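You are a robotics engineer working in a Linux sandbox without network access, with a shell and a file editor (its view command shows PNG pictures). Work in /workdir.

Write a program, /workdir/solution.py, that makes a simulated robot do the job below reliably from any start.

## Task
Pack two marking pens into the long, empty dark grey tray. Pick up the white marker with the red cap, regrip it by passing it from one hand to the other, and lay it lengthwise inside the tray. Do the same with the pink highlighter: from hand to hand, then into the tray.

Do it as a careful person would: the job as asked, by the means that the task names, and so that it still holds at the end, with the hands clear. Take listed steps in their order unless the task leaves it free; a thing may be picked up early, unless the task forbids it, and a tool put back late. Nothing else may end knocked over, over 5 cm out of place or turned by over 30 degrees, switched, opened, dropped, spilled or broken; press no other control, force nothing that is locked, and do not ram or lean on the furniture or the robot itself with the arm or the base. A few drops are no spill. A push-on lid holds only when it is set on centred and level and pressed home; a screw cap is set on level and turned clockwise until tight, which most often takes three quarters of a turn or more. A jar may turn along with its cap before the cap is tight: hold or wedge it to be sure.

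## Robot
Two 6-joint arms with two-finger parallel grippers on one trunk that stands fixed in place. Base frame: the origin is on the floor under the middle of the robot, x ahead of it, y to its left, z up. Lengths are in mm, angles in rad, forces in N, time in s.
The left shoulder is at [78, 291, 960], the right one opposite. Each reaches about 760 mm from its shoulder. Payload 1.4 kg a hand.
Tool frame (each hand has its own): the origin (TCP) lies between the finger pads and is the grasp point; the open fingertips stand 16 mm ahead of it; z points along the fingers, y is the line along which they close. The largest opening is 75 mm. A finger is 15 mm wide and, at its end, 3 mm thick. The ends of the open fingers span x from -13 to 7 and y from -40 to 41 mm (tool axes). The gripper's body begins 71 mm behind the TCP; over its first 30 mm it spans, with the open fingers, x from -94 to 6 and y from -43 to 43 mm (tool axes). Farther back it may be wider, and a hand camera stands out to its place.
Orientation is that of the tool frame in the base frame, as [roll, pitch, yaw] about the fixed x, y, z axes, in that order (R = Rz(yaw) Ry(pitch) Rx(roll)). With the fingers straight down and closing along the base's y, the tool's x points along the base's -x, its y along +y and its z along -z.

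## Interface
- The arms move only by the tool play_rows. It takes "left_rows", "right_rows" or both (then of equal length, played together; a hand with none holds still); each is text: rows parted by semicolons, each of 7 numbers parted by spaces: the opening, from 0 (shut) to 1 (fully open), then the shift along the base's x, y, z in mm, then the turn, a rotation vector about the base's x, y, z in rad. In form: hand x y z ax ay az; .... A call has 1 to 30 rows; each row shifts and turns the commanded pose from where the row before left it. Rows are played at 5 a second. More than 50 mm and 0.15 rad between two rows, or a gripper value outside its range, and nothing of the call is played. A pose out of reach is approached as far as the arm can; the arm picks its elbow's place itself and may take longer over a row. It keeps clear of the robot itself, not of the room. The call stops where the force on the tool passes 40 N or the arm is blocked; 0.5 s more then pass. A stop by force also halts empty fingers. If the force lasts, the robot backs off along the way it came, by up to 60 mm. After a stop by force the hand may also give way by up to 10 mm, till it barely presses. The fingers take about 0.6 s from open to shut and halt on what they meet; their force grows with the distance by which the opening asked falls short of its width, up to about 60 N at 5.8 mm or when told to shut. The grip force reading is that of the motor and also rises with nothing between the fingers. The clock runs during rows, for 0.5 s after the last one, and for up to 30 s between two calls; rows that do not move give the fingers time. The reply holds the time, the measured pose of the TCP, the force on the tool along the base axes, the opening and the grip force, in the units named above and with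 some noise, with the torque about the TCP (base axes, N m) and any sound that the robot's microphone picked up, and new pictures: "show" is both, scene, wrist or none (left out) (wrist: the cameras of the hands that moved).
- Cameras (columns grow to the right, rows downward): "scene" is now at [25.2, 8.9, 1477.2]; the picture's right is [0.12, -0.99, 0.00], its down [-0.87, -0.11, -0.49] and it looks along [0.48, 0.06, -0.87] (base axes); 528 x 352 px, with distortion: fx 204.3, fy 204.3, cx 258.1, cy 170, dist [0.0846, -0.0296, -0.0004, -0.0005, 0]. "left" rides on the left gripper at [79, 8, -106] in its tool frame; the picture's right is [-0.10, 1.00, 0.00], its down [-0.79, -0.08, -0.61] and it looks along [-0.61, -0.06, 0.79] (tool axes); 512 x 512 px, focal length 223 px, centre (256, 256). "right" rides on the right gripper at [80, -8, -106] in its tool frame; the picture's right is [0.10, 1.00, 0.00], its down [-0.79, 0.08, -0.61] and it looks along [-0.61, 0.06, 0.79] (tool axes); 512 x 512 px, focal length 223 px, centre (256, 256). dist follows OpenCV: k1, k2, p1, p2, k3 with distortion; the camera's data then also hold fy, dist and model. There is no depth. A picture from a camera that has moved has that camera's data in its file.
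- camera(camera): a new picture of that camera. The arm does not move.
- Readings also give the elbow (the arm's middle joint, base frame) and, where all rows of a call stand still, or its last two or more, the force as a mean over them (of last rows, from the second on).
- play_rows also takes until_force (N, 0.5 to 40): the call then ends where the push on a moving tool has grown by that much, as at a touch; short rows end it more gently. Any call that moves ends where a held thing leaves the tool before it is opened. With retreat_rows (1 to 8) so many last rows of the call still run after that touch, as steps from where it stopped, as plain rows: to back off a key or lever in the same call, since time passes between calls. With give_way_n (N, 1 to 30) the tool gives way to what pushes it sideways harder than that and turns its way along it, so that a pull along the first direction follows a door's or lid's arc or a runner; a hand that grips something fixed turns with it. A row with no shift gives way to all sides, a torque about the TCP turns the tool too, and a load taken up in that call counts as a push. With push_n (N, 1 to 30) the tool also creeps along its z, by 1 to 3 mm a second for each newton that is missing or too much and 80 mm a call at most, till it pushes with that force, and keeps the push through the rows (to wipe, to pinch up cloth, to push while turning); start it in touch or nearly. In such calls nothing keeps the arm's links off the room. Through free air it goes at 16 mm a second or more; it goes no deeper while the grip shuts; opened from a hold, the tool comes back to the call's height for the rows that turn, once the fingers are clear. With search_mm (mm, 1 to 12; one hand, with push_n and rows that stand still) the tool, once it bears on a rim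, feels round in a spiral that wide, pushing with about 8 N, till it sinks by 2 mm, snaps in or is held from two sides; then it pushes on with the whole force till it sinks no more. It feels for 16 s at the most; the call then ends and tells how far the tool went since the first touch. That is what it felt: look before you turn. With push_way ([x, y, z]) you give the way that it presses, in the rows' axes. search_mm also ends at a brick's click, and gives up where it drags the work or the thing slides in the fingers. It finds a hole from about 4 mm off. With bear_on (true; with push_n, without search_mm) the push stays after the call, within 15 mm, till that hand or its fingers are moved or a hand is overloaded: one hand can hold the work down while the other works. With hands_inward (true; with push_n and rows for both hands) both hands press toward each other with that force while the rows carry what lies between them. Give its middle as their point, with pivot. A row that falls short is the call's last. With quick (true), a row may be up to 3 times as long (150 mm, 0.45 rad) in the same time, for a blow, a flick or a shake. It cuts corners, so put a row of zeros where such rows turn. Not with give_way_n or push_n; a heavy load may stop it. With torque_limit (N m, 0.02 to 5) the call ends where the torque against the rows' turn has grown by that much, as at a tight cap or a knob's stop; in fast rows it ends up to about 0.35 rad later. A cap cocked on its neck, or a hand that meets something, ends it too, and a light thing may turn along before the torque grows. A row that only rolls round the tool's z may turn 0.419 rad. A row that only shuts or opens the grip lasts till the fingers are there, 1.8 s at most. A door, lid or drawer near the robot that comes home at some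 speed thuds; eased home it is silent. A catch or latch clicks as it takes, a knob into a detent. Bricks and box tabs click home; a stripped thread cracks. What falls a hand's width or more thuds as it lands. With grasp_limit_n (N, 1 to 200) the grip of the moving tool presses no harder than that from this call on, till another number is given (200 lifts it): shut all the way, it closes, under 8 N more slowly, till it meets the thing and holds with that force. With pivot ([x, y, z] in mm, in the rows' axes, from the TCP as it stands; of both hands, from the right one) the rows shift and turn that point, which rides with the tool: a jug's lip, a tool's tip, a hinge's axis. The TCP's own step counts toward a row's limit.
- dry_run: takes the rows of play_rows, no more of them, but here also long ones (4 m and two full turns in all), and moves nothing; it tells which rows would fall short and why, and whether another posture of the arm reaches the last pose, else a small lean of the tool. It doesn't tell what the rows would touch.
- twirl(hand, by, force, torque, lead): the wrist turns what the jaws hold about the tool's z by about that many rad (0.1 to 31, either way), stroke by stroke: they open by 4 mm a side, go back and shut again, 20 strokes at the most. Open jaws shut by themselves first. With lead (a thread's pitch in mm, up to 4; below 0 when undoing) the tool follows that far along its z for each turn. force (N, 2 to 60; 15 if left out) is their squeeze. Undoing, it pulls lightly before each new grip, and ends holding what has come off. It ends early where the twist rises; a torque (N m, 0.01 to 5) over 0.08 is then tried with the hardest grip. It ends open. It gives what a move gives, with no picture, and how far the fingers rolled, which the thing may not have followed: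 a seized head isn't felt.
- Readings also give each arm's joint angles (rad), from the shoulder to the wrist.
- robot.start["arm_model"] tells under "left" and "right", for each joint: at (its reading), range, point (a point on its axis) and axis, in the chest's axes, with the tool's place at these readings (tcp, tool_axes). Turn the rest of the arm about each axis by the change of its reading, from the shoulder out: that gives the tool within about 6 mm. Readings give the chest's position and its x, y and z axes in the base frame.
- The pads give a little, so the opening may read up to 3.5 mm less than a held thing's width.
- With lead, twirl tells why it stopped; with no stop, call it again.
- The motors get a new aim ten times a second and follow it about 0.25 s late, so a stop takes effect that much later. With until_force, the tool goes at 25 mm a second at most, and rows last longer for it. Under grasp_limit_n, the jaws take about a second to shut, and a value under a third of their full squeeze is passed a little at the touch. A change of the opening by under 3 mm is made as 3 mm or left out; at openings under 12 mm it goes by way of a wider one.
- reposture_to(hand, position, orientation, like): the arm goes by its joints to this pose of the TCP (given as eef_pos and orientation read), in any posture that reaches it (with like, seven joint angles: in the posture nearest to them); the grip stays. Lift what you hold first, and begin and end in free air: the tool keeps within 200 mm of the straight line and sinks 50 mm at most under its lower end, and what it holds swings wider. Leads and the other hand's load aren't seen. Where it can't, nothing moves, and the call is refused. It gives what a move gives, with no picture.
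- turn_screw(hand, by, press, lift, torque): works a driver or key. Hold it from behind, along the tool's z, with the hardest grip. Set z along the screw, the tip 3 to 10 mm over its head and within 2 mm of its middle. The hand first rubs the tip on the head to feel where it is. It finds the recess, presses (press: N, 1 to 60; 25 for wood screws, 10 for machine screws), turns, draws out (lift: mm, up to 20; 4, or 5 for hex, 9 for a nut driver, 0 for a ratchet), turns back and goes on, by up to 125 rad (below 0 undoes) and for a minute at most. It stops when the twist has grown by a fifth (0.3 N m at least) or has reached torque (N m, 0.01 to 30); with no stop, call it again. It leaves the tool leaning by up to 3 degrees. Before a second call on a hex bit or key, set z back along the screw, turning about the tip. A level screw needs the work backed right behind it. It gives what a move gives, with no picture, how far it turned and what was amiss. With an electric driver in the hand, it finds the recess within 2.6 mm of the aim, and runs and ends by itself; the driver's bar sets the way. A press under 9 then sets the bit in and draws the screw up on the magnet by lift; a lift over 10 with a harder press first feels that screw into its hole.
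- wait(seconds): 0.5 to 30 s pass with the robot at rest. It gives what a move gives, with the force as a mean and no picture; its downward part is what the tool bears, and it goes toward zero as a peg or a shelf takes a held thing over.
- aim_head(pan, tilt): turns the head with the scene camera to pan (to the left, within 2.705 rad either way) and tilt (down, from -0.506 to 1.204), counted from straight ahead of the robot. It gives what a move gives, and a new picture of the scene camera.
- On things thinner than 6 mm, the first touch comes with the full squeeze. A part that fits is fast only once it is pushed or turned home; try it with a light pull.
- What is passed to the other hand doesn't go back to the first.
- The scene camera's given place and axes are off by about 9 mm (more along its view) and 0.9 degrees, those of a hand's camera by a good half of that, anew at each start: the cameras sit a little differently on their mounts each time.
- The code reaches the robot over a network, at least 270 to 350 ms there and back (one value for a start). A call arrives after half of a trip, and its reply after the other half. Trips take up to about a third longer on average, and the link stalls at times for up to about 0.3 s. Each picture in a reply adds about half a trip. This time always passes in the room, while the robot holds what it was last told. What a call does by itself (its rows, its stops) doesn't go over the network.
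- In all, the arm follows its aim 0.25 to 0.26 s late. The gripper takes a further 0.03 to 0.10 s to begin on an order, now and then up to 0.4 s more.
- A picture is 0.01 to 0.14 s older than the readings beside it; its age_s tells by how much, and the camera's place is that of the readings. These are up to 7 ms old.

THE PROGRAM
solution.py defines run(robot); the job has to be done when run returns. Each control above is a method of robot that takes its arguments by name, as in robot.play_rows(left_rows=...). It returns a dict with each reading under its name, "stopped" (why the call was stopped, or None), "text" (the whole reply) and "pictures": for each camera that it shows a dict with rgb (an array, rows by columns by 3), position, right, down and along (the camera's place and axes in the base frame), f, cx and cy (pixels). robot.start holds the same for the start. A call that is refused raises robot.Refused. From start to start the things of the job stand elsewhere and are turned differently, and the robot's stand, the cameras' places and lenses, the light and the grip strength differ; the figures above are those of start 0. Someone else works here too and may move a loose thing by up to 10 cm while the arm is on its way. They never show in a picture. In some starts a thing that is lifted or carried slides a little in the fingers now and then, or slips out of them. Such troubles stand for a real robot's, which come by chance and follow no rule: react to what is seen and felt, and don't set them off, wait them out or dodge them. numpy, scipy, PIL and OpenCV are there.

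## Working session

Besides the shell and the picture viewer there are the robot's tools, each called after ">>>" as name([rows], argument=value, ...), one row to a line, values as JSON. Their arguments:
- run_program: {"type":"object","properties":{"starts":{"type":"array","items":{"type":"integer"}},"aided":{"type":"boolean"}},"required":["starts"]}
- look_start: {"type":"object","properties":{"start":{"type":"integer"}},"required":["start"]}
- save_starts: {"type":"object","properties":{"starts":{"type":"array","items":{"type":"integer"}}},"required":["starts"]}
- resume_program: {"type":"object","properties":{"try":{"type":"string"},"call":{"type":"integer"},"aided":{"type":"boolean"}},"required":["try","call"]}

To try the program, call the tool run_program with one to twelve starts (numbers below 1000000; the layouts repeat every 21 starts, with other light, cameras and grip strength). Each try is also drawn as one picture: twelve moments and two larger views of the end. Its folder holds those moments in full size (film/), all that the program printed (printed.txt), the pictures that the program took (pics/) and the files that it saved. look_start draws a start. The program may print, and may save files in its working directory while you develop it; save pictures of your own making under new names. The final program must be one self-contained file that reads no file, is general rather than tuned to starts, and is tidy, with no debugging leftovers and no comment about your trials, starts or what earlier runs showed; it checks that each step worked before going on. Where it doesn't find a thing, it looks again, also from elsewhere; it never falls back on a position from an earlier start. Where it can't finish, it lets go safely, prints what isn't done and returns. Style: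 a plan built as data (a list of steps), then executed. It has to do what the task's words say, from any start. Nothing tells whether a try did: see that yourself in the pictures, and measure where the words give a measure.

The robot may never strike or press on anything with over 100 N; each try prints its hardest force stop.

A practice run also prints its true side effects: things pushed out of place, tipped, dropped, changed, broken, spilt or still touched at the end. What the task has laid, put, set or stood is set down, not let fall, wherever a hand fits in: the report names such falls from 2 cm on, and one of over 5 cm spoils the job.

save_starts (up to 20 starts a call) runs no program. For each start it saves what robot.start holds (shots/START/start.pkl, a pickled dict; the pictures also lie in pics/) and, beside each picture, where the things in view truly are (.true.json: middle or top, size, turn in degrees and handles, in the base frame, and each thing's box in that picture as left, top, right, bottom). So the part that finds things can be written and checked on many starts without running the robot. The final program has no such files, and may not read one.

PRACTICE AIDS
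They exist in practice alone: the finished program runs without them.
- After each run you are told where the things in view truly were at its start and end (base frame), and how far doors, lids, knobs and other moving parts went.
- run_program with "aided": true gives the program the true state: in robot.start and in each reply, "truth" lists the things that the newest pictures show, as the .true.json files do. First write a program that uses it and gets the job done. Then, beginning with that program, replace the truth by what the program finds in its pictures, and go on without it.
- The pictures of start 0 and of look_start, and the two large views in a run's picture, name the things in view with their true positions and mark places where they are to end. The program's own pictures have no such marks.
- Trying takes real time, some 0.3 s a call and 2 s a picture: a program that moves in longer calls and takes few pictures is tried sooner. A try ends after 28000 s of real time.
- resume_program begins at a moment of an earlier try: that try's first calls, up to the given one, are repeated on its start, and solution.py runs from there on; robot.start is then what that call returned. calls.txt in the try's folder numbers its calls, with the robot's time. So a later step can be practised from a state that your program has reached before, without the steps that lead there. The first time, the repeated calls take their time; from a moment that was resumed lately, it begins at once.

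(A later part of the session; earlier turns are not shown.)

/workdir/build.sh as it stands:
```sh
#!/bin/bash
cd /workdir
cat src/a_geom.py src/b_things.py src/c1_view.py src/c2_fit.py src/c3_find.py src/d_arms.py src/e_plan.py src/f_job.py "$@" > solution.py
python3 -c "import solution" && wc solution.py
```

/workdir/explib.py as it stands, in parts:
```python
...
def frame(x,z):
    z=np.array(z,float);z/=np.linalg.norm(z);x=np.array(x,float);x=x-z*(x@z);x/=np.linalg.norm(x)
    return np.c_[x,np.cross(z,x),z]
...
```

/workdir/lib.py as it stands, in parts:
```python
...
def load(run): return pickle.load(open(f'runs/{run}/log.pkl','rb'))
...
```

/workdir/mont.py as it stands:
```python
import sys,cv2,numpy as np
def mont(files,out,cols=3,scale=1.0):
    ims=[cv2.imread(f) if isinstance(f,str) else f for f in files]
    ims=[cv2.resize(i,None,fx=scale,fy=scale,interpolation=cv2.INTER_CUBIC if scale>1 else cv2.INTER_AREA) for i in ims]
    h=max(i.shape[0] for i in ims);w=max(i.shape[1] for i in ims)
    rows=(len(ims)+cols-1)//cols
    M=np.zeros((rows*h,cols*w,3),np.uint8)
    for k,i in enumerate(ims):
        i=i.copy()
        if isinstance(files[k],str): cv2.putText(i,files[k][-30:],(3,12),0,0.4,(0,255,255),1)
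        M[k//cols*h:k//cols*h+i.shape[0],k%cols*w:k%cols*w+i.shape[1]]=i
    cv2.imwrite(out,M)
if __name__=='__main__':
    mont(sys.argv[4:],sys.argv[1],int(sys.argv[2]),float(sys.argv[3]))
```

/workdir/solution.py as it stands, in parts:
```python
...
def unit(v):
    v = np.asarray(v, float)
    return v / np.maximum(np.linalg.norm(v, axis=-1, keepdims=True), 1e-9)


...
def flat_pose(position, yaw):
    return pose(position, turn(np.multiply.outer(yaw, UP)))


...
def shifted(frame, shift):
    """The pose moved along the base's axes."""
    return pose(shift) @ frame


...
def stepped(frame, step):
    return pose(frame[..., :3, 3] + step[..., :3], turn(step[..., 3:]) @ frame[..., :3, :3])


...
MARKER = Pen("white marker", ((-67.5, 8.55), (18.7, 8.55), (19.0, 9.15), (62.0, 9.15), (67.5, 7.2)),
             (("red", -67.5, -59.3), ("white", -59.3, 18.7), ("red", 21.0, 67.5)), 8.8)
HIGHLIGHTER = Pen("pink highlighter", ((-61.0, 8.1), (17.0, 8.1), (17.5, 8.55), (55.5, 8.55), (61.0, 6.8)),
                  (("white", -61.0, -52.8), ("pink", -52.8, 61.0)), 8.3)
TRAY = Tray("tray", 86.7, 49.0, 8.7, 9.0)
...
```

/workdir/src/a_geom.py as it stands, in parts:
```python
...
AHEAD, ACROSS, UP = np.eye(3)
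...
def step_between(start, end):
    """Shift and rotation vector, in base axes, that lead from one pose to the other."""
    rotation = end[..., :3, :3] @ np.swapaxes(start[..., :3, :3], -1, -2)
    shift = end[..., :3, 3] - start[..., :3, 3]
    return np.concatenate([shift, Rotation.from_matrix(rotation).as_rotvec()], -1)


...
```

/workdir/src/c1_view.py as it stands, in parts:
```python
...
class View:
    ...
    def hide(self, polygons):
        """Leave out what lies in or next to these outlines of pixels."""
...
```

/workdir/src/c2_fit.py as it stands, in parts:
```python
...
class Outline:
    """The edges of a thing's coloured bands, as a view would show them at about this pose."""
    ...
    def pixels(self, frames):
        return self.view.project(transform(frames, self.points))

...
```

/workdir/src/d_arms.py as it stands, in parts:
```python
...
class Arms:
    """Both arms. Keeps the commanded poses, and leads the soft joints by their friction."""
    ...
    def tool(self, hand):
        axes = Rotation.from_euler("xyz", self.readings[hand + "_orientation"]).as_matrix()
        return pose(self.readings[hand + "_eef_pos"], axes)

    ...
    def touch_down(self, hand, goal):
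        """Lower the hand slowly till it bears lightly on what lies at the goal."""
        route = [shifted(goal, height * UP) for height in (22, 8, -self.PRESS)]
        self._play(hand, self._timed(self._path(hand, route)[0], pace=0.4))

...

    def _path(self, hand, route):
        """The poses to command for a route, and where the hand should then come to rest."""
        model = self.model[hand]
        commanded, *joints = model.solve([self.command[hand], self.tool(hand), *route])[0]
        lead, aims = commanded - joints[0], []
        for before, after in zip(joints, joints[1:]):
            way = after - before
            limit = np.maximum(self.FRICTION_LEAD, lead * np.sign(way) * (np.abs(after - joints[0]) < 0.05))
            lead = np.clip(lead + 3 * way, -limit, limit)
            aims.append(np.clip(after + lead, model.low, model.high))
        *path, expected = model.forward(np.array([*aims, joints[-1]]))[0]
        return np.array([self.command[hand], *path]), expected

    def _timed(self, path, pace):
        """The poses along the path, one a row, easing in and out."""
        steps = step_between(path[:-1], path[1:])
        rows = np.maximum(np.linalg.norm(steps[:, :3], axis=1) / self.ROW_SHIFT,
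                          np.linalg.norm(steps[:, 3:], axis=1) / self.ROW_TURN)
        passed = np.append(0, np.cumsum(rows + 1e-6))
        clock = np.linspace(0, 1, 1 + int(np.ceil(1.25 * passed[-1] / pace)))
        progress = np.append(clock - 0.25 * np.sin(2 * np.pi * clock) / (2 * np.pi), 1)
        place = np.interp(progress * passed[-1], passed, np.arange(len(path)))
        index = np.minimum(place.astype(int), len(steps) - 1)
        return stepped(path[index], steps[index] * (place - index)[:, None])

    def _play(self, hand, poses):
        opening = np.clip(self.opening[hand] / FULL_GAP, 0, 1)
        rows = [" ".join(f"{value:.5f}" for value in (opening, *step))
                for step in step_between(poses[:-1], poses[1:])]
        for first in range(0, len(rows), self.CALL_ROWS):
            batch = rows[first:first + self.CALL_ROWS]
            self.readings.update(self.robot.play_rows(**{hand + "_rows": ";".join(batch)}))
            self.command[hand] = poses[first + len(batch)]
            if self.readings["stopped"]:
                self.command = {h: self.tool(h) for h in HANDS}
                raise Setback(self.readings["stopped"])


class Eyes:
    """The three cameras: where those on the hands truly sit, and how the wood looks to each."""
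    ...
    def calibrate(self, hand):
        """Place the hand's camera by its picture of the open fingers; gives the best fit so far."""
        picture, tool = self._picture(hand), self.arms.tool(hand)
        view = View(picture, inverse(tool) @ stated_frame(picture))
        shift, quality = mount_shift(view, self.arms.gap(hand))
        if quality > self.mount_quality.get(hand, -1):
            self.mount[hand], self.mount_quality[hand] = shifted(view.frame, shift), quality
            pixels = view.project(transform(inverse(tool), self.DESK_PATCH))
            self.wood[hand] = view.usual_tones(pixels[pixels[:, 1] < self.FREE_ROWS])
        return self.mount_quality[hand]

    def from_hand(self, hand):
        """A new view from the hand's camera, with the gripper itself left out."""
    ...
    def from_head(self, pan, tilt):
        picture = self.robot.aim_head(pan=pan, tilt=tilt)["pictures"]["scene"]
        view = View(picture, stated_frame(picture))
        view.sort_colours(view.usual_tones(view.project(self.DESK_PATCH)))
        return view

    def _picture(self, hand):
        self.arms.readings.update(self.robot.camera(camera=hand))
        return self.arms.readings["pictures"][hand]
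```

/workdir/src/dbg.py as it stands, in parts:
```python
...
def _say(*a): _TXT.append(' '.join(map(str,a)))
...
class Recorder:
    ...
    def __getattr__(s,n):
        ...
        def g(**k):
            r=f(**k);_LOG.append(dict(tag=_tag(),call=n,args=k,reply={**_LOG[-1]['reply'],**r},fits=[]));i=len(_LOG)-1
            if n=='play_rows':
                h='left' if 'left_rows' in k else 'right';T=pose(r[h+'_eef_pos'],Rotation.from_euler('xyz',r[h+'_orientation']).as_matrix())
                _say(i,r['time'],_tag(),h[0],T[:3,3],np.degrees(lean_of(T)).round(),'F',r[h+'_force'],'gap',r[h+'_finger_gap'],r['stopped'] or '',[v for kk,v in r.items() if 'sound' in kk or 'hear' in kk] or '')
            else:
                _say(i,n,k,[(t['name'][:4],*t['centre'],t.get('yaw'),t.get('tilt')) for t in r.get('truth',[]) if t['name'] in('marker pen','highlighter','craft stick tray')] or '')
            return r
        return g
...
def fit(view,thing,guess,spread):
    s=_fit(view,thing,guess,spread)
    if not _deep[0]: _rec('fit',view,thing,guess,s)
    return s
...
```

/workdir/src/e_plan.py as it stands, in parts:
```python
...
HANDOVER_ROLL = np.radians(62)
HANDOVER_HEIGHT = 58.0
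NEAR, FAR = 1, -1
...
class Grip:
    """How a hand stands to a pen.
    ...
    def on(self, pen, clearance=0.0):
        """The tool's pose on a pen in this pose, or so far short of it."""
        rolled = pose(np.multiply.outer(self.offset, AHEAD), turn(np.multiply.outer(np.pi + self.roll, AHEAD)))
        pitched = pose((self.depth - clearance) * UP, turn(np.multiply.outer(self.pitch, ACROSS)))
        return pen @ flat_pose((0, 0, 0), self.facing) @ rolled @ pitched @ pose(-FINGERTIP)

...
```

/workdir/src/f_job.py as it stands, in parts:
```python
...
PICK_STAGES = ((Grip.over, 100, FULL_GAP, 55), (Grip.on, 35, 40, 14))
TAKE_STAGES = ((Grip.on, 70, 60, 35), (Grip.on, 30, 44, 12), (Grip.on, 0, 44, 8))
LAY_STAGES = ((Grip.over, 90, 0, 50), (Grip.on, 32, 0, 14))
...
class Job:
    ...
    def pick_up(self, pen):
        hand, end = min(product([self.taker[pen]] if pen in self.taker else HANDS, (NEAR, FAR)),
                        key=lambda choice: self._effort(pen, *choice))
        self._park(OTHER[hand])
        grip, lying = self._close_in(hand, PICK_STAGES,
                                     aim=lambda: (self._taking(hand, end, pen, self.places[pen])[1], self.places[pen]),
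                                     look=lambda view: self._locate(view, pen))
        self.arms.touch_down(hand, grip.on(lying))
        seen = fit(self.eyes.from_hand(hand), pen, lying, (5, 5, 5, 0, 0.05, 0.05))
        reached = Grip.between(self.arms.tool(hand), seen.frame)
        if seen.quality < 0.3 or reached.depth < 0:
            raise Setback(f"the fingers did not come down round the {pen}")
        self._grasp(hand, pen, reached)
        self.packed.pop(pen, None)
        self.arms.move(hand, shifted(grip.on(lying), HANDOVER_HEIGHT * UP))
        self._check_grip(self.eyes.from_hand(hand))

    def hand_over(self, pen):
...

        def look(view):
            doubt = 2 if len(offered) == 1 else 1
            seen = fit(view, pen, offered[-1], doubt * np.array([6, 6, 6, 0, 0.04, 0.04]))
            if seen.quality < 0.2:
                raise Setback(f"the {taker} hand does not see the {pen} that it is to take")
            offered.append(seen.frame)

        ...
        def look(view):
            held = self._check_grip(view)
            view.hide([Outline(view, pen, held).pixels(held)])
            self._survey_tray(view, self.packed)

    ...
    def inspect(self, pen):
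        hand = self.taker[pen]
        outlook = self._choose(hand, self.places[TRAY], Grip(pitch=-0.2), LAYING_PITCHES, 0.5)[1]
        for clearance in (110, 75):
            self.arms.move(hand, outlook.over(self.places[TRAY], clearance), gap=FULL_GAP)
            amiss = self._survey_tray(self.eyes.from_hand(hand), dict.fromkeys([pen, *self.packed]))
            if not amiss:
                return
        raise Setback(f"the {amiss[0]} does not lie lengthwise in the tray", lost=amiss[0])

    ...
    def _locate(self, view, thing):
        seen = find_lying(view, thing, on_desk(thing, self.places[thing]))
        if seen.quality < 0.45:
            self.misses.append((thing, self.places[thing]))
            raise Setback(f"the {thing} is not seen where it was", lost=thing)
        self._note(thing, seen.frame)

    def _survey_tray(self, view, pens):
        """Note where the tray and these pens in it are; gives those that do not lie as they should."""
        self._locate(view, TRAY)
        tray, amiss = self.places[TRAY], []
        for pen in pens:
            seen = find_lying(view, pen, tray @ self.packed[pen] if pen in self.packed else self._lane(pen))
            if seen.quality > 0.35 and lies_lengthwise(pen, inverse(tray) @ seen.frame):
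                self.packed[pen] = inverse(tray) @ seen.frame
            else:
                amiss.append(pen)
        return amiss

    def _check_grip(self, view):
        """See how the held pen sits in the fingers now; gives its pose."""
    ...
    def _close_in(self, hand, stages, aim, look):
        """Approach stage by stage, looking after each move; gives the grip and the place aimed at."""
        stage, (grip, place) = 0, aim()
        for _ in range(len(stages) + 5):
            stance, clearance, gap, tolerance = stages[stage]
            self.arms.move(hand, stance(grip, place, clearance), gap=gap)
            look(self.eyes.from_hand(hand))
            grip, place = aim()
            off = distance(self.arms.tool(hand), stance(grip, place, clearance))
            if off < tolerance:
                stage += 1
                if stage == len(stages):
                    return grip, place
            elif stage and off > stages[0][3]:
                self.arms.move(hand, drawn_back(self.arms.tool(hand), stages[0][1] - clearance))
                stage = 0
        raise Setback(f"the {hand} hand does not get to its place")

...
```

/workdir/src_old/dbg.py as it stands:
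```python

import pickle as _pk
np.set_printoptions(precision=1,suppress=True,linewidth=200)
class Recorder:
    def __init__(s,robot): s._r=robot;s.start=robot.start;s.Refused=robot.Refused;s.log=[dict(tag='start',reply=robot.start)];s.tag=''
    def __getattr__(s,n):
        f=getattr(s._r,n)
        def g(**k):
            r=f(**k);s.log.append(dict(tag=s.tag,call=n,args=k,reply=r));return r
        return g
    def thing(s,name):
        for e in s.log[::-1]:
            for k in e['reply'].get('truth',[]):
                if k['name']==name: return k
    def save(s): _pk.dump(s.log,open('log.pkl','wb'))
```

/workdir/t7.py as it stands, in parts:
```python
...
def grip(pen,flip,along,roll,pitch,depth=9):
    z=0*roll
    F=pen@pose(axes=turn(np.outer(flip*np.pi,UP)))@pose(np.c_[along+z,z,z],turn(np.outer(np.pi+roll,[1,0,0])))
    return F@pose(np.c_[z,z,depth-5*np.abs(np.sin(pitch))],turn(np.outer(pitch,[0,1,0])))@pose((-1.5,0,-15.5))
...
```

```bash
cd /workdir && python3 - <<'E'
s=open('src/d_arms.py').read()
s=s.replace("1 + int(np.ceil(1.25 * passed[-1] / pace))","5 + int(1.4 * passed[-1] / pace)").replace("clock - 0.25 * np.sin","clock - 0.8 * np.sin")
s=s.replace("pace=0.4","pace=0.5")
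s=s.replace('''    def _path(self, hand, route):''','''    def picture(self, hand):
        """Let the hand come to rest, and take a picture with its camera."""
        self._play(hand, np.array([self.command[hand]] * 2), show="wrist")
        return self.readings["pictures"][hand]

    def _path(self, hand, route):''')
s=s.replace("def _play(self, hand, poses):","def _play(self, hand, poses, **options):").replace('";".join(batch)}))','";".join(batch)}, **options))')
s=s[:s.index("\n    def _picture(self")].replace("self._picture(","self.arms.picture(")
open('src/d_arms.py','w').write(s)
s=open('src/dbg.py').read()
s=s.replace('''            else:
                _say(i,n,k,''','''            if r['pictures']:
                _say('      ',*([i,k] if n!='play_rows' else []),''').replace("(t['name'][:4],*t['centre'],t.get('yaw'),t.get('tilt'))","'%s %d %d %d y%s t%s'%(t['name'][:4],*t['centre'],t.get('yaw'),t.get('tilt'))")
open('src/dbg.py','w').write(s)
E
./build.sh; cp solution.py sol.py
cat > rep.py <<'E'
import pickle,sys,glob,time
for _f in sorted(glob.glob('/workdir/src/[a-f][0-9_]*.py')): exec(compile(open(_f).read(),_f,'exec'))
np.set_printoptions(precision=1,suppress=True,linewidth=220)
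TH={t.name:t for t in (MARKER,HIGHLIGHTER,TRAY)}
NM={'white marker':'marker pen','pink highlighter':'highlighter','tray':'craft stick tray'}
class Replay:
    """Eyes on a logged run."""
    def __init__(s,run):
        s.L=pickle.load(open(f'/workdir/runs/{run}/log.pkl','rb'));s.start=s.L[0]['reply']
        s.arms=Arms(s);s.eyes=Eyes(s,s.arms);s.arms.picture=lambda h:s.arms.readings['pictures'][h]
        for i,e in enumerate(s.L):
            if e['tag']=='calibrate' and e['reply']['pictures']: s.eyes.calibrate(s.at(i))
    def at(s,i): s.arms.readings=s.L[i]['reply'];return list(s.L[i]['reply']['pictures'])[0]
    def aim_head(s,**k): return s.arms.readings
    def view(s,i):
        h=s.at(i);return s.eyes.from_head(0,0) if h=='scene' else s.eyes.from_hand(h)
    def truth(s,i,thing):
        for k in s.L[i]['reply'].get('truth',[]):
            if k['name']==NM[thing.name]: return flat_pose(k['centre'],np.radians(k.get('yaw',0)))
def runs(p): return [f.split('/')[-2] for f in sorted(glob.glob(f'/workdir/runs/{p}*/log.pkl'))]
E
cat > w7.py <<'E'
from rep import *
rng=np.random.default_rng(1);tot={}
for run in runs('008'):
    R=Replay(run);last=-9
    for i,e in enumerate(R.L[:(30 if run.endswith('12') else 99)]):
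        if e['tag']=='hand_over/_close_in' and e['fits']:
            first=i-last>2;last=i
            if not first: continue
            n,vf,F,q=e['fits'][0];v=R.view(i);pen=TH[n];T=R.arms.tool(R.at(i))
            if q<.2:
                s=max((fit(v,pen,shifted(F,k*T[:3,1]),(12,12,12,0,.08,.08)) for k in (-40,-20,20,40)),key=lambda s:s.quality);print('lost one',(s.frame-F)[:3,3],s.quality);F=s.frame
            o=f'{run} {i} q{q:.2f}'
            for k in range(4):
                G=stepped(F,np.r_[unit(rng.normal(size=3))*40,rng.normal(size=3)*.07])
                for name,f in (('a',lambda:fit(v,pen,G,(20,20,20,0,.1,.1))),('b',lambda:max((fit(v,pen,shifted(G,k*T[:3,1]),(15,15,15,0,.1,.1)) for k in (-25,0,25)),key=lambda s:s.quality*s.seen**.3))):
                    s=f();er=np.linalg.norm((s.frame-F)[:3,3]);o+=' %s%3.0f/%.2f'%(name,er,s.quality);tot.setdefault(name,[]).append(er)
            print(o)
print({k:(np.median(x),(np.array(x)>15).mean()) for k,x in tot.items()})
E
python3 w7.py
```

```text
 1045  5336 47774 solution.py
008_start0 24 q0.81 a  0/0.81 b  0/0.81 a  0/0.81 b  0/0.81 a  0/0.81 b  0/0.81 a  0/0.81 b  0/0.81
008_start0 56 q0.86 a  1/0.85 b  1/0.85 a  1/0.85 b  0/0.85 a  1/0.84 b  1/0.85 a  1/0.85 b  1/0.85
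008_start1 24 q0.80 a  1/0.80 b  0/0.80 a  0/0.80 b  0/0.80 a  0/0.80 b  0/0.80 a  0/0.80 b  0/0.80
008_start1 61 q0.87 a 11/0.86 b 11/0.86 a 11/0.86 b  1/0.88 a 11/0.87 b 11/0.87 a 12/0.86 b 12/0.86
lost one [ -6.2 -14.8  51. ] 0.5246791891453326
008_start12 24 q0.00 a  0/0.52 b  0/0.53 a  0/0.52 b  0/0.53 a  0/0.52 b  0/0.53 a  0/0.52 b  0/0.53
008_start15 24 q0.76 a  0/0.76 b  0/0.76 a  0/0.76 b  0/0.76 a  0/0.76 b  0/0.76 a  0/0.76 b  0/0.76
008_start15 56 q0.86 a  0/0.86 b  0/0.86 a  0/0.86 b  0/0.86 a  0/0.86 b  0/0.86 a  0/0.86 b  0/0.86
008_start17 24 q0.81 a  0/0.81 b  0/0.81 a  0/0.81 b  0/0.81 a  0/0.81 b  0/0.81 a  0/0.81 b  0/0.81
008_start17 56 q0.66 a  0/0.66 b  0/0.66 a  0/0.66 b  0/0.66 a  1/0.66 b  0/0.66 a  0/0.66 b  0/0.66
008_start2 28 q0.78 a  0/0.78 b  0/0.78 a  0/0.78 b  0/0.78 a  0/0.78 b  0/0.78 a  0/0.78 b  0/0.78
008_start2 60 q0.84 a  0/0.85 b  0/0.85 a  1/0.85 b  1/0.85 a  0/0.84 b  1/0.85 a  2/0.84 b  2/0.84
008_start4 28 q0.79 a  0/0.79 b  0/0.79 a  0/0.79 b  0/0.79 a  0/0.79 b  0/0.79 a  0/0.79 b  0/0.79
008_start4 60 q0.89 a  1/0.88 b  1/0.88 a  1/0.89 b  1/0.89 a  0/0.88 b  1/0.89 a  0/0.89 b  1/0.89
008_start5 23 q0.83 a  0/0.83 b  0/0.83 a  0/0.83 b  0/0.83 a  0/0.83 b  0/0.83 a  0/0.83 b  0/0.83
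008_start5 62 q0.85 a  0/0.85 b  0/0.85 a  0/0.84 b  0/0.85 a  0/0.85 b  0/0.85 a  0/0.84 b  0/0.85
008_start6 24 q0.82 a  0/0.82 b  0/0.82 a  0/0.82 b  0/0.82 a  0/0.82 b  0/0.82 a  1/0.82 b  1/0.82
008_start6 56 q0.88 a  1/0.88 b  1/0.89 a  0/0.88 b  0/0.88 a  0/0.88 b  0/0.88 a  0/0.88 b  0/0.88
008_start7 24 q0.78 a  0/0.78 b  1/0.78 a  0/0.78 b  1/0.78 a  0/0.78 b  0/0.78 a  0/0.78 b  0/0.78
008_start7 77 q0.89 a  3/0.88 b  3/0.88 a  1/0.89 b  1/0.89 a  2/0.88 b  3/0.88 a  3/0.88 b  3/0.88
008_start8 23 q0.83 a  0/0.83 b  0/0.83 a  0/0.83 b  0/0.83 a  0/0.83 b  0/0.83 a  0/0.83 b  0/0.83
008_start8 55 q0.91 a  0/0.91 b  1/0.91 a  0/0.91 b  1/0.91 a  0/0.91 b  1/0.91 a  0/0.91 b  0/0.91
008_start9 23 q0.64 a  0/0.64 b  0/0.64 a  0/0.64 b  0/0.64 a  0/0.64 b  0/0.64 a  0/0.64 b  0/0.64
008_start9 55 q0.71 a  1/0.71 b  1/0.74 a  2/0.71 b  2/0.71 a 10/0.66 b  4/0.71 a  2/0.72 b  1/0.74
{'a': (np.float64(0.22672176678376643), np.float64(0.0)), 'b': (np.float64(0.2868705054968016), np.float64(0.0))}
```

```bash
cd /workdir && cat > w8.py <<'E'
from rep import *
from mont import mont
R=Replay('008_start12');print(R.eyes.mount_quality,{h:m[:3,3] for h,m in R.eyes.mount.items()})
ims=[]
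for i in (24,31):
    e=R.L[i];n,vf,F,q=e['fits'][0];v=R.view(i);s=fit(v,MARKER,F,(25,25,25,0,.1,.1));print(s.frame[:3,3],np.degrees(step_between(F,s.frame)[3:]),s.quality,R.truth(i,MARKER)[:3,3])
    im=e['reply']['pictures']['left']['rgb'][...,::-1].copy()
    for u in Outline(v,MARKER,s.frame).pixels(s.frame): cv2.circle(im,tuple(np.round(u*8).astype(int)),4,(0,255,0),-1,cv2.LINE_AA,3)
    ims.append(im)
v=R.view(3)
for t in (TRAY,HIGHLIGHTER):
    T=R.truth(3,t);im=R.L[3]['reply']['pictures']['left']['rgb'][...,::-1].copy() if t is TRAY else im
    for u in Outline(v,t,T).pixels(T): cv2.circle(im,tuple(np.round(u*8).astype(int)),4,(0,255,0),-1,cv2.LINE_AA,3)
ims[1]=im
import glob
f=sorted(glob.glob('runs/008_start12/film/*'));print(f)
mont(ims+[cv2.imread(f[2])],'v/a.png',3,1)
E
python3 w8.py
```

```text
{'left': np.float32(0.65643144), 'right': np.float32(0.57773525)} {'left': array([  84.4,    4.1, -115. ]), 'right': array([ 76.3,  -5.9, -93.6])}
[ 433.1 -215.4  858.4] [ 0.  -0.6  0.6] 0.5252196420889128 [ 446. -204.  816.]
[ 431.9 -215.1  856.3] [ 0.  -0.4  0.9] 0.5319390666912875 [ 444. -203.  814.]
['runs/008_start12/film/00_0s.png', 'runs/008_start12/film/01_17s.png', 'runs/008_start12/film/02_28s.png', 'runs/008_start12/film/03_51s.png', 'runs/008_start12/film/04_78s.png', 'runs/008_start12/film/05_103s.png', 'runs/008_start12/film/06_135s.png', 'runs/008_start12/film/07_162s.png', 'runs/008_start12/film/08_196s.png', 'runs/008_start12/film/09_237s.png', 'runs/008_start12/film/10_287s.png', 'runs/008_start12/film/11_327s.png']
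```

View /workdir/v/a.png

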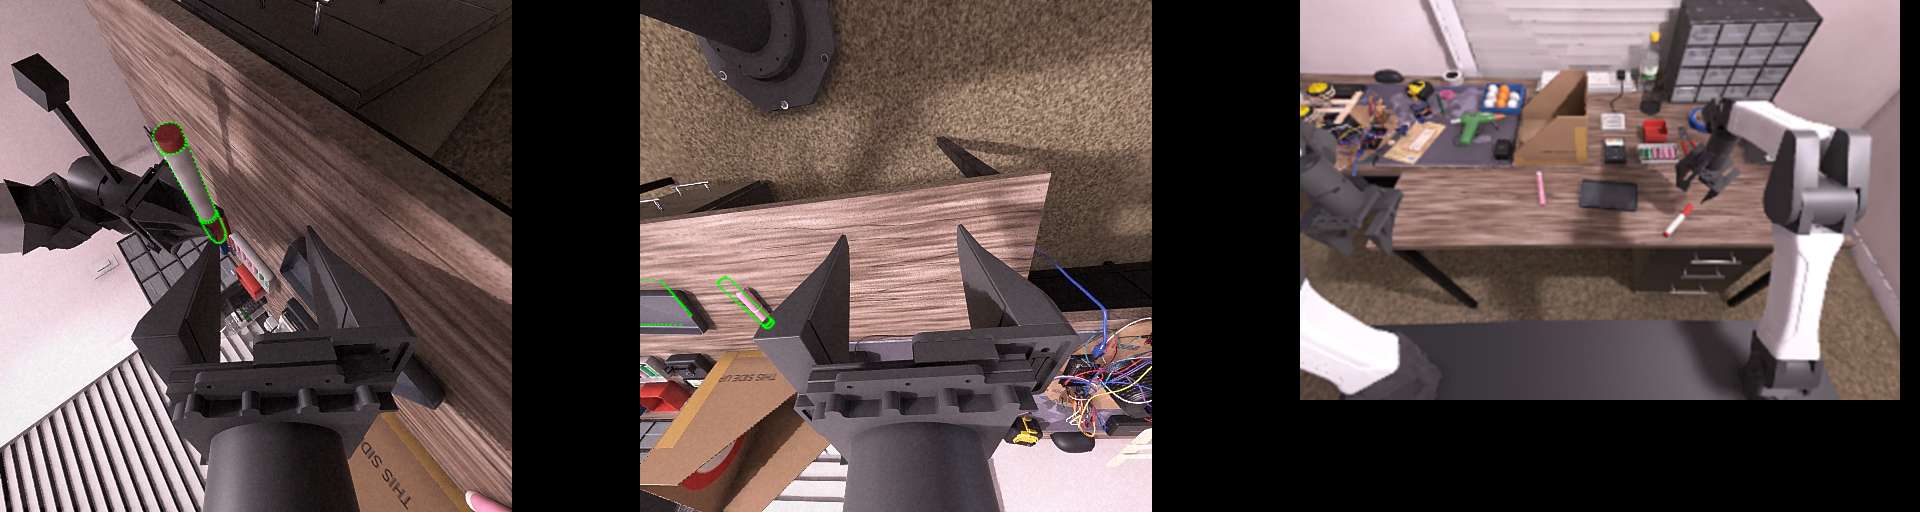

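```bash
cd /workdir && python3 - <<'E'
s=open('src/e_plan.py').read().replace("HANDOVER_HEIGHT = 58.0","HANDOVER_HEIGHT = 75.0");open('src/e_plan.py','w').write(s)
s=open('src/f_job.py').read()
s=s.replace("((Grip.on, 70, 60, 35),","((Grip.on, 80, 60, 35),")
s=s.replace("look=lambda view: self._locate(view, pen))","look=lambda view, stage: self._locate(view, pen))")
s=s.replace("shifted(grip.on(lying), HANDOVER_HEIGHT * UP)","shifted(grip.on(lying), 60 * UP)")
s=s.replace('''        def look(view):
            doubt = 2 if len(offered) == 1 else 1
            seen = fit(view, pen, offered[-1], doubt * np.array([6, 6, 6, 0, 0.04, 0.04]))''','''        def look(view, stage):
            seen = fit(view, pen, offered[-1], np.multiply((8, 8, 8, 0, 0.04, 0.04), 1 if stage else 3))''')
s=s.replace('''        def look(view):
            held = self._check_grip(view)
            view.hide([Outline(view, pen, held).pixels(held)])
            self._survey_tray(view, self.packed)''','''        def look(view, stage):
            held = self._check_grip(view)
            view.hide([Outline(view, pen, held).pixels(held)])
            if stage and (seen := fit(view, TRAY, self.places[TRAY], (2, 5, 5, 0.02, 0.02, 0.02))).quality > 0.5:
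                self.places[TRAY] = seen.frame
            else:
                self._locate(view, TRAY)
            self._survey_tray(view, self.packed)''')
s=s.replace('''            amiss = self._survey_tray(self.eyes.from_hand(hand), dict.fromkeys([pen, *self.packed]))''','''            self._locate(view := self.eyes.from_hand(hand), TRAY)
            amiss = self._survey_tray(view, dict.fromkeys([pen, *self.packed]))''')
s=s.replace('''        """Note where the tray and these pens in it are; gives those that do not lie as they should."""
        self._locate(view, TRAY)
''','''        """Note where these pens are in the tray; gives those not seen to lie as they should."""
''').replace("if seen.quality > 0.35 and lies","if seen.quality > 0.35 and seen.seen > 0.4 and lies")
s=s.replace("look(self.eyes.from_hand(hand))","look(self.eyes.from_hand(hand), stage)")
open('src/f_job.py','w').write(s)
E
./build.sh src/dbg.py
```

```text
 1101  5539 51095 solution.py
```

>>> run_program(starts=[0,9,12,10,11,13,14,16,18,19,20,21], aided=true)

```text
start 0: the program ran to its end; ended at 221 s after 79 calls; force stops 0; side effects: none; picture: runs/010_start0/film.png
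truly, at the start (base frame, mm): marker pen middle [588.0, -122.0, 759.0], turned 41.0 degrees; craft stick tray middle [553.0, 31.0, 759.0], turned -31.0 degrees; highlighter middle [600.0, 225.0, 758.0], turned 20.0 degrees
truly, at the end (base frame, mm): marker pen middle [545.0, 3.0, 763.0], turned -30.0 degrees; craft stick tray middle [557.0, 25.0, 759.0], turned -32.0 degrees; highlighter middle [566.0, 42.0, 762.0], turned 147.0 degrees; adapter cord middle [655.0, 484.0, 752.0]
truly, parts that move: test button slides from 0 (shut) to 2 (open) mm: -0 at the start, -0 to -0 on the way, -0 at the end
Both pens were passed from hand to hand and lie lengthwise in the tray.

start 9: the program ran to its end; ended at 271 s after 107 calls; force stops 0; side effects: none; picture: runs/010_start9/film.png
truly, at the start (base frame, mm): marker pen middle [525.0, -185.0, 759.0], turned -64.0 degrees; craft stick tray middle [545.0, 28.0, 759.0], turned 159.0 degrees
truly, at the end (base frame, mm): marker pen middle [540.0, -6.0, 763.0], turned -23.0 degrees; craft stick tray middle [553.0, 22.0, 759.0], turned 159.0 degrees; highlighter middle [567.0, 34.0, 762.0], turned 159.0 degrees; adapter cord middle [655.0, 584.0, 752.0]
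truly, parts that move: test button slides from 0 (shut) to 2 (open) mm: -0 at the start, -0 to -0 on the way, -0 at the end; top drawer unit drawer slides from 0 (shut) to 455 (open) mm: 0 at the start, 0 to 0 on the way, 0 at the end; kitchen scale tare button slides from 0 (shut) to 2 (open) mm: -0 at the start, -0 to -0 on the way, -0 at the end
Setback: the pink highlighter does not lie lengthwise in the tray
Both pens were passed from hand to hand and lie lengthwise in the tray.

start 12: the program ran to its end; ended at 229 s after 85 calls; force stops 0; side effects: none; picture: runs/010_start12/film.png
truly, at the start (base frame, mm): marker pen middle [452.0, -258.0, 759.0], turned -43.0 degrees; craft stick tray middle [540.0, -57.0, 759.0], turned 84.0 degrees; highlighter middle [566.0, 155.0, 758.0], turned -169.0 degrees; rechargeable AA battery middle [710.0, -180.0, 761.0], turned 0.0 degrees; rechargeable AA battery middle [710.0, -200.0, 761.0], turned 0.0 degrees; AA battery middle [710.0, -220.0, 761.0], turned 0.0 degrees; AA battery middle [710.0, -240.0, 761.0], turned 0.0 degrees; battery tray middle [710.0, -230.0, 760.0], turned -90.0 degrees; AA battery middle [710.0, -260.0, 761.0], turned 0.0 degrees; AA battery middle [710.0, -280.0, 761.0], turned 0.0 degrees; test button middle [716.0, -85.0, 771.0], slid to -0.0 (shut 0.0, open 2.0); battery tester middle [725.0, -85.0, 767.0], turned -90.0 degrees
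truly, at the end (base frame, mm): marker pen middle [525.0, -58.0, 762.0], turned -98.0 degrees; craft stick tray middle [539.0, -58.0, 759.0], turned 85.0 degrees; highlighter middle [566.0, -61.0, 762.0], turned -96.0 degrees; adapter cord middle [655.0, 484.0, 752.0]
truly, parts that move: test button slides from 0 (shut) to 2 (open) mm: -0 at the start, -0 to -0 on the way, -0 at the end; kitchen scale tare button slides from 0 (shut) to 2 (open) mm: -0 at the start, -0 to -0 on the way, -0 at the end; top drawer unit drawer slides from 0 (shut) to 455 (open) mm: 0 at the start, 0 to 0 on the way, 0 at the end; tester needle turns from 0 (shut) to 84 (open) degrees: 0 at the start, 0 to 0 on the way, 0 at the end
Both pens were passed from hand to hand and lie lengthwise in the tray.

start 10: the program ran to its end; ended at 209 s after 80 calls; force stops 0; side effects: none; picture: runs/010_start10/film.png
truly, at the start (base frame, mm): marker pen middle [428.0, -199.0, 759.0], turned -108.0 degrees; craft stick tray middle [527.0, -11.0, 759.0], turned 69.0 degrees; highlighter middle [511.0, 326.0, 758.0], turned 141.0 degrees
truly, at the end (base frame, mm): marker pen middle [509.0, -1.0, 764.0], turned -111.0 degrees; craft stick tray middle [526.0, -8.0, 759.0], turned 70.0 degrees; highlighter middle [545.0, -19.0, 762.0], turned -110.0 degrees; adapter cord middle [655.0, 584.0, 752.0]; kitchen scale tare button middle [674.0, -562.0, 769.0], slid to -0.0 (shut 0.0, open 2.0)
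truly, parts that move: kitchen scale tare button slides from 0 (shut) to 2 (open) mm: -0 at the start, -0 to -0 on the way, -0 at the end; top drawer unit drawer slides from 0 (shut) to 455 (open) mm: 0 at the start, 0 to 0 on the way, 0 at the end; test button slides from 0 (shut) to 2 (open) mm: -0 at the start, -0 to -0 on the way, -0 at the end
Both pens were passed from hand to hand and lie lengthwise in the tray.

start 11: the program ran to its end; ended at 213 s after 82 calls; force stops 0; side effects: none; picture: runs/010_start11/film.png
truly, at the start (base frame, mm): marker pen middle [505.0, -106.0, 759.0], turned 147.0 degrees; craft stick tray middle [541.0, 52.0, 759.0], turned 76.0 degrees; highlighter middle [545.0, 310.0, 758.0], turned -5.0 degrees
truly, at the end (base frame, mm): marker pen middle [539.0, 67.0, 764.0], turned -104.0 degrees; craft stick tray middle [554.0, 62.0, 759.0], turned 76.0 degrees; highlighter middle [591.0, 63.0, 762.0], turned 77.0 degrees; adapter cord middle [605.0, 584.0, 752.0]; 9 volt adapter middle [672.0, 395.0, 776.0], turned -90.0 degrees; sponge middle [675.0, -345.0, 766.0]
truly, parts that move: test button slides from 0 (shut) to 2 (open) mm: -0 at the start, -0 to -0 on the way, -0 at the end; tester needle turns from 0 (shut) to 84 (open) degrees: 0 at the start, 0 to 0 on the way, 0 at the end
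Both pens were passed from hand to hand and lie lengthwise in the tray.

start 13: the program ran to its end; ended at 217 s after 82 calls; force stops 0; side effects: none; picture: runs/010_start13/film.png
truly, at the start (base frame, mm): marker pen middle [485.0, -226.0, 759.0], turned 41.0 degrees; craft stick tray middle [466.0, -54.0, 759.0], turned 92.0 degrees; highlighter middle [466.0, 133.0, 758.0], turned 160.0 degrees; rechargeable AA battery middle [660.0, -200.0, 761.0], turned 0.0 degrees; AA battery middle [660.0, -220.0, 761.0], turned 0.0 degrees; rechargeable AA battery middle [660.0, -180.0, 761.0], turned 0.0 degrees; AA battery middle [660.0, -240.0, 761.0], turned 0.0 degrees; AA battery middle [660.0, -260.0, 761.0], turned 0.0 degrees; battery tray middle [660.0, -230.0, 760.0], turned -90.0 degrees; AA battery middle [660.0, -280.0, 761.0], turned 0.0 degrees; test button middle [666.0, -85.0, 771.0], slid to -0.0 (shut 0.0, open 2.0); battery tester middle [675.0, -85.0, 767.0], turned -90.0 degrees; pliers middle [707.0, -353.0, 758.0], turned 9.0 degrees; 9 volt adapter middle [672.0, 295.0, 776.0], turned -90.0 degrees; target box middle [733.0, 130.0, 851.0], turned -90.0 degrees
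truly, at the end (base frame, mm): marker pen middle [437.0, -54.0, 763.0], turned -94.0 degrees; craft stick tray middle [460.0, -54.0, 759.0], turned 91.0 degrees; highlighter middle [483.0, -53.0, 762.0], turned -88.0 degrees; adapter cord middle [605.0, 484.0, 752.0]; sponge middle [675.0, -445.0, 766.0]
truly, parts that move: test button slides from 0 (shut) to 2 (open) mm: -0 at the start, -0 to -0 on the way, -0 at the end; kitchen scale tare button slides from 0 (shut) to 2 (open) mm: -0 at the start, -0 to -0 on the way, -0 at the end; tester needle turns from 0 (shut) to 84 (open) degrees: 0 at the start, 0 to 0 on the way, 0 at the end
Both pens were passed from hand to hand and lie lengthwise in the tray.

start 14: the program ran to its end; ended at 209 s after 77 calls; force stops 0; side effects: none; picture: runs/010_start14/film.png
truly, at the start (base frame, mm): marker pen middle [614.0, -196.0, 759.0], turned -71.0 degrees; craft stick tray middle [508.0, 1.0, 759.0], turned 79.0 degrees; highlighter middle [432.0, 261.0, 758.0], turned -15.0 degrees
truly, at the end (base frame, mm): marker pen middle [545.0, -7.0, 762.0], turned 78.0 degrees; craft stick tray middle [517.0, 2.0, 759.0], turned 80.0 degrees; highlighter middle [498.0, 5.0, 762.0], turned 78.0 degrees; adapter cord middle [655.0, 534.0, 752.0]
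truly, parts that move: test button slides from 0 (shut) to 2 (open) mm: -0 at the start, -0 to -0 on the way, -0 at the end; top drawer unit drawer slides from 0 (shut) to 455 (open) mm: 0 at the start, 0 to 0 on the way, 0 at the end
Both pens were passed from hand to hand and lie lengthwise in the tray.

start 16: the program ran to its end; ended at 364 s after 137 calls; force stops 0; side effects: none; picture: runs/010_start16/film.png
truly, at the start (base frame, mm): marker pen middle [576.0, -203.0, 759.0], turned 134.0 degrees; craft stick tray middle [514.0, -34.0, 759.0], turned 82.0 degrees; highlighter middle [581.0, 191.0, 758.0], turned -157.0 degrees
truly, at the end (base frame, mm): marker pen middle [497.0, -27.0, 763.0], turned 82.0 degrees; craft stick tray middle [513.0, -31.0, 759.0], turned 82.0 degrees; highlighter middle [541.0, -30.0, 762.0], turned -98.0 degrees; adapter cord middle [655.0, 534.0, 752.0]
truly, parts that move: test button slides from 0 (shut) to 2 (open) mm: -0 at the start, -0 to -0 on the way, -0 at the end; top drawer unit drawer slides from 0 (shut) to 455 (open) mm: 0 at the start, 0 to 0 on the way, 0 at the end
Setback: the white marker has slid in the fingers
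Setback: the pink highlighter has slid in the fingers
Setback: the pink highlighter has slid in the fingers
Both pens were passed from hand to hand and lie lengthwise in the tray.

start 18: the program ran to its end; ended at 210 s after 79 calls; force stops 0; side effects: none; picture: runs/010_start18/film.png
truly, at the start (base frame, mm): marker pen middle [564.0, -260.0, 759.0], turned -99.0 degrees; craft stick tray middle [511.0, -51.0, 759.0], turned 85.0 degrees; highlighter middle [479.0, 226.0, 758.0], turned -11.0 degrees
truly, at the end (base frame, mm): marker pen middle [484.0, -47.0, 762.0], turned -100.0 degrees; craft stick tray middle [506.0, -51.0, 759.0], turned 84.0 degrees; highlighter middle [526.0, -47.0, 762.0], turned 84.0 degrees; adapter cord middle [605.0, 534.0, 752.0]; sponge middle [675.0, -395.0, 766.0]; 9 volt adapter middle [672.0, 345.0, 776.0], turned -90.0 degrees
truly, parts that move: test button slides from 0 (shut) to 2 (open) mm: -0 at the start, -0 to -0 on the way, -0 at the end; tester needle turns from 0 (shut) to 84 (open) degrees: 0 at the start, 0 to 0 on the way, 0 at the end
Both pens were passed from hand to hand and lie lengthwise in the tray.

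start 19: the program ran to its end; ended at 199 s after 78 calls; force stops 0; side effects: none; picture: runs/010_start19/film.png
truly, at the start (base frame, mm): marker pen middle [514.0, -312.0, 759.0], turned -164.0 degrees; craft stick tray middle [487.0, -92.0, 759.0], turned 164.0 degrees; highlighter middle [543.0, 245.0, 758.0], turned -100.0 degrees; kitchen scale tare button middle [624.0, -612.0, 769.0], slid to -0.0 (shut 0.0, open 2.0); test button middle [666.0, -35.0, 771.0], slid to -0.0 (shut 0.0, open 2.0)
truly, at the end (base frame, mm): marker pen middle [497.0, -110.0, 764.0], turned 163.0 degrees; craft stick tray middle [499.0, -86.0, 759.0], turned 164.0 degrees; highlighter middle [504.0, -76.0, 762.0], turned -16.0 degrees; adapter cord middle [605.0, 534.0, 752.0]; sponge middle [675.0, -395.0, 766.0]; 9 volt adapter middle [672.0, 345.0, 776.0], turned -90.0 degrees
truly, parts that move: kitchen scale tare button slides from 0 (shut) to 2 (open) mm: -0 at the start, -0 to -0 on the way, -0 at the end; test button slides from 0 (shut) to 2 (open) mm: -0 at the start, -0 to -0 on the way, -0 at the end; top drawer unit drawer slides from 0 (shut) to 455 (open) mm: 0 at the start, 0 to 0 on the way, 0 at the end
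Both pens were passed from hand to hand and lie lengthwise in the tray.

start 20: the program ran to its end; ended at 276 s after 110 calls; force stops 2, the hardest at 40 N; side effects: none; picture: runs/010_start20/film.png
truly, at the start (base frame, mm): marker pen middle [513.0, -327.0, 759.0], turned 105.0 degrees; craft stick tray middle [523.0, -46.0, 759.0], turned 37.0 degrees; highlighter middle [569.0, 187.0, 758.0], turned 168.0 degrees
truly, at the end (base frame, mm): marker pen middle [526.0, -28.0, 764.0], turned -144.0 degrees; craft stick tray middle [535.0, -44.0, 759.0], turned 38.0 degrees; highlighter middle [552.0, -63.0, 762.0], turned -142.0 degrees
truly, parts that move: top drawer unit drawer slides from 0 (shut) to 455 (open) mm: 0 at the start, 0 to 0 on the way, 0 at the end; kitchen scale tare button slides from 0 (shut) to 2 (open) mm: -0 at the start, -0 to -0 on the way, -0 at the end; test button slides from 0 (shut) to 2 (open) mm: -0 at the start, -0 to -0 on the way, -0 at the end
Setback: stopped in row 18 (right hand): the held thing left the tool; the commanded pose is now the measured one
Setback: stopped in row 1 (left hand): the force on the tool passed its limit at 40 N (the readings are from after the stop); the commanded pose is now the measured one
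Setback: stopped in row 7 (left hand): the held thing left the tool; the commanded pose is now the measured one
Setback: stopped in row 7 (left hand): the force on the tool passed its limit at 40 N (the readings are from after the stop); the commanded pose is now the measured one
Both pens were passed from hand to hand and lie lengthwise in the tray.

start 21: the program ran to its end; ended at 216 s after 82 calls; force stops 0; side effects: none; picture: runs/010_start21/film.png
truly, at the start (base frame, mm): marker pen middle [588.0, -122.0, 759.0], turned 41.0 degrees; craft stick tray middle [553.0, 31.0, 759.0], turned -31.0 degrees; highlighter middle [600.0, 225.0, 758.0], turned 20.0 degrees; 9 volt adapter middle [722.0, 295.0, 776.0], turned -90.0 degrees
truly, at the end (base frame, mm): marker pen middle [552.0, 7.0, 763.0], turned -31.0 degrees; craft stick tray middle [568.0, 32.0, 759.0], turned -30.0 degrees; highlighter middle [574.0, 53.0, 762.0], turned 151.0 degrees; adapter cord middle [655.0, 484.0, 752.0]
truly, parts that move: test button slides from 0 (shut) to 2 (open) mm: -0 at the start, -0 to -0 on the way, -0 at the end
Both pens were passed from hand to hand and lie lengthwise in the tray.
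```

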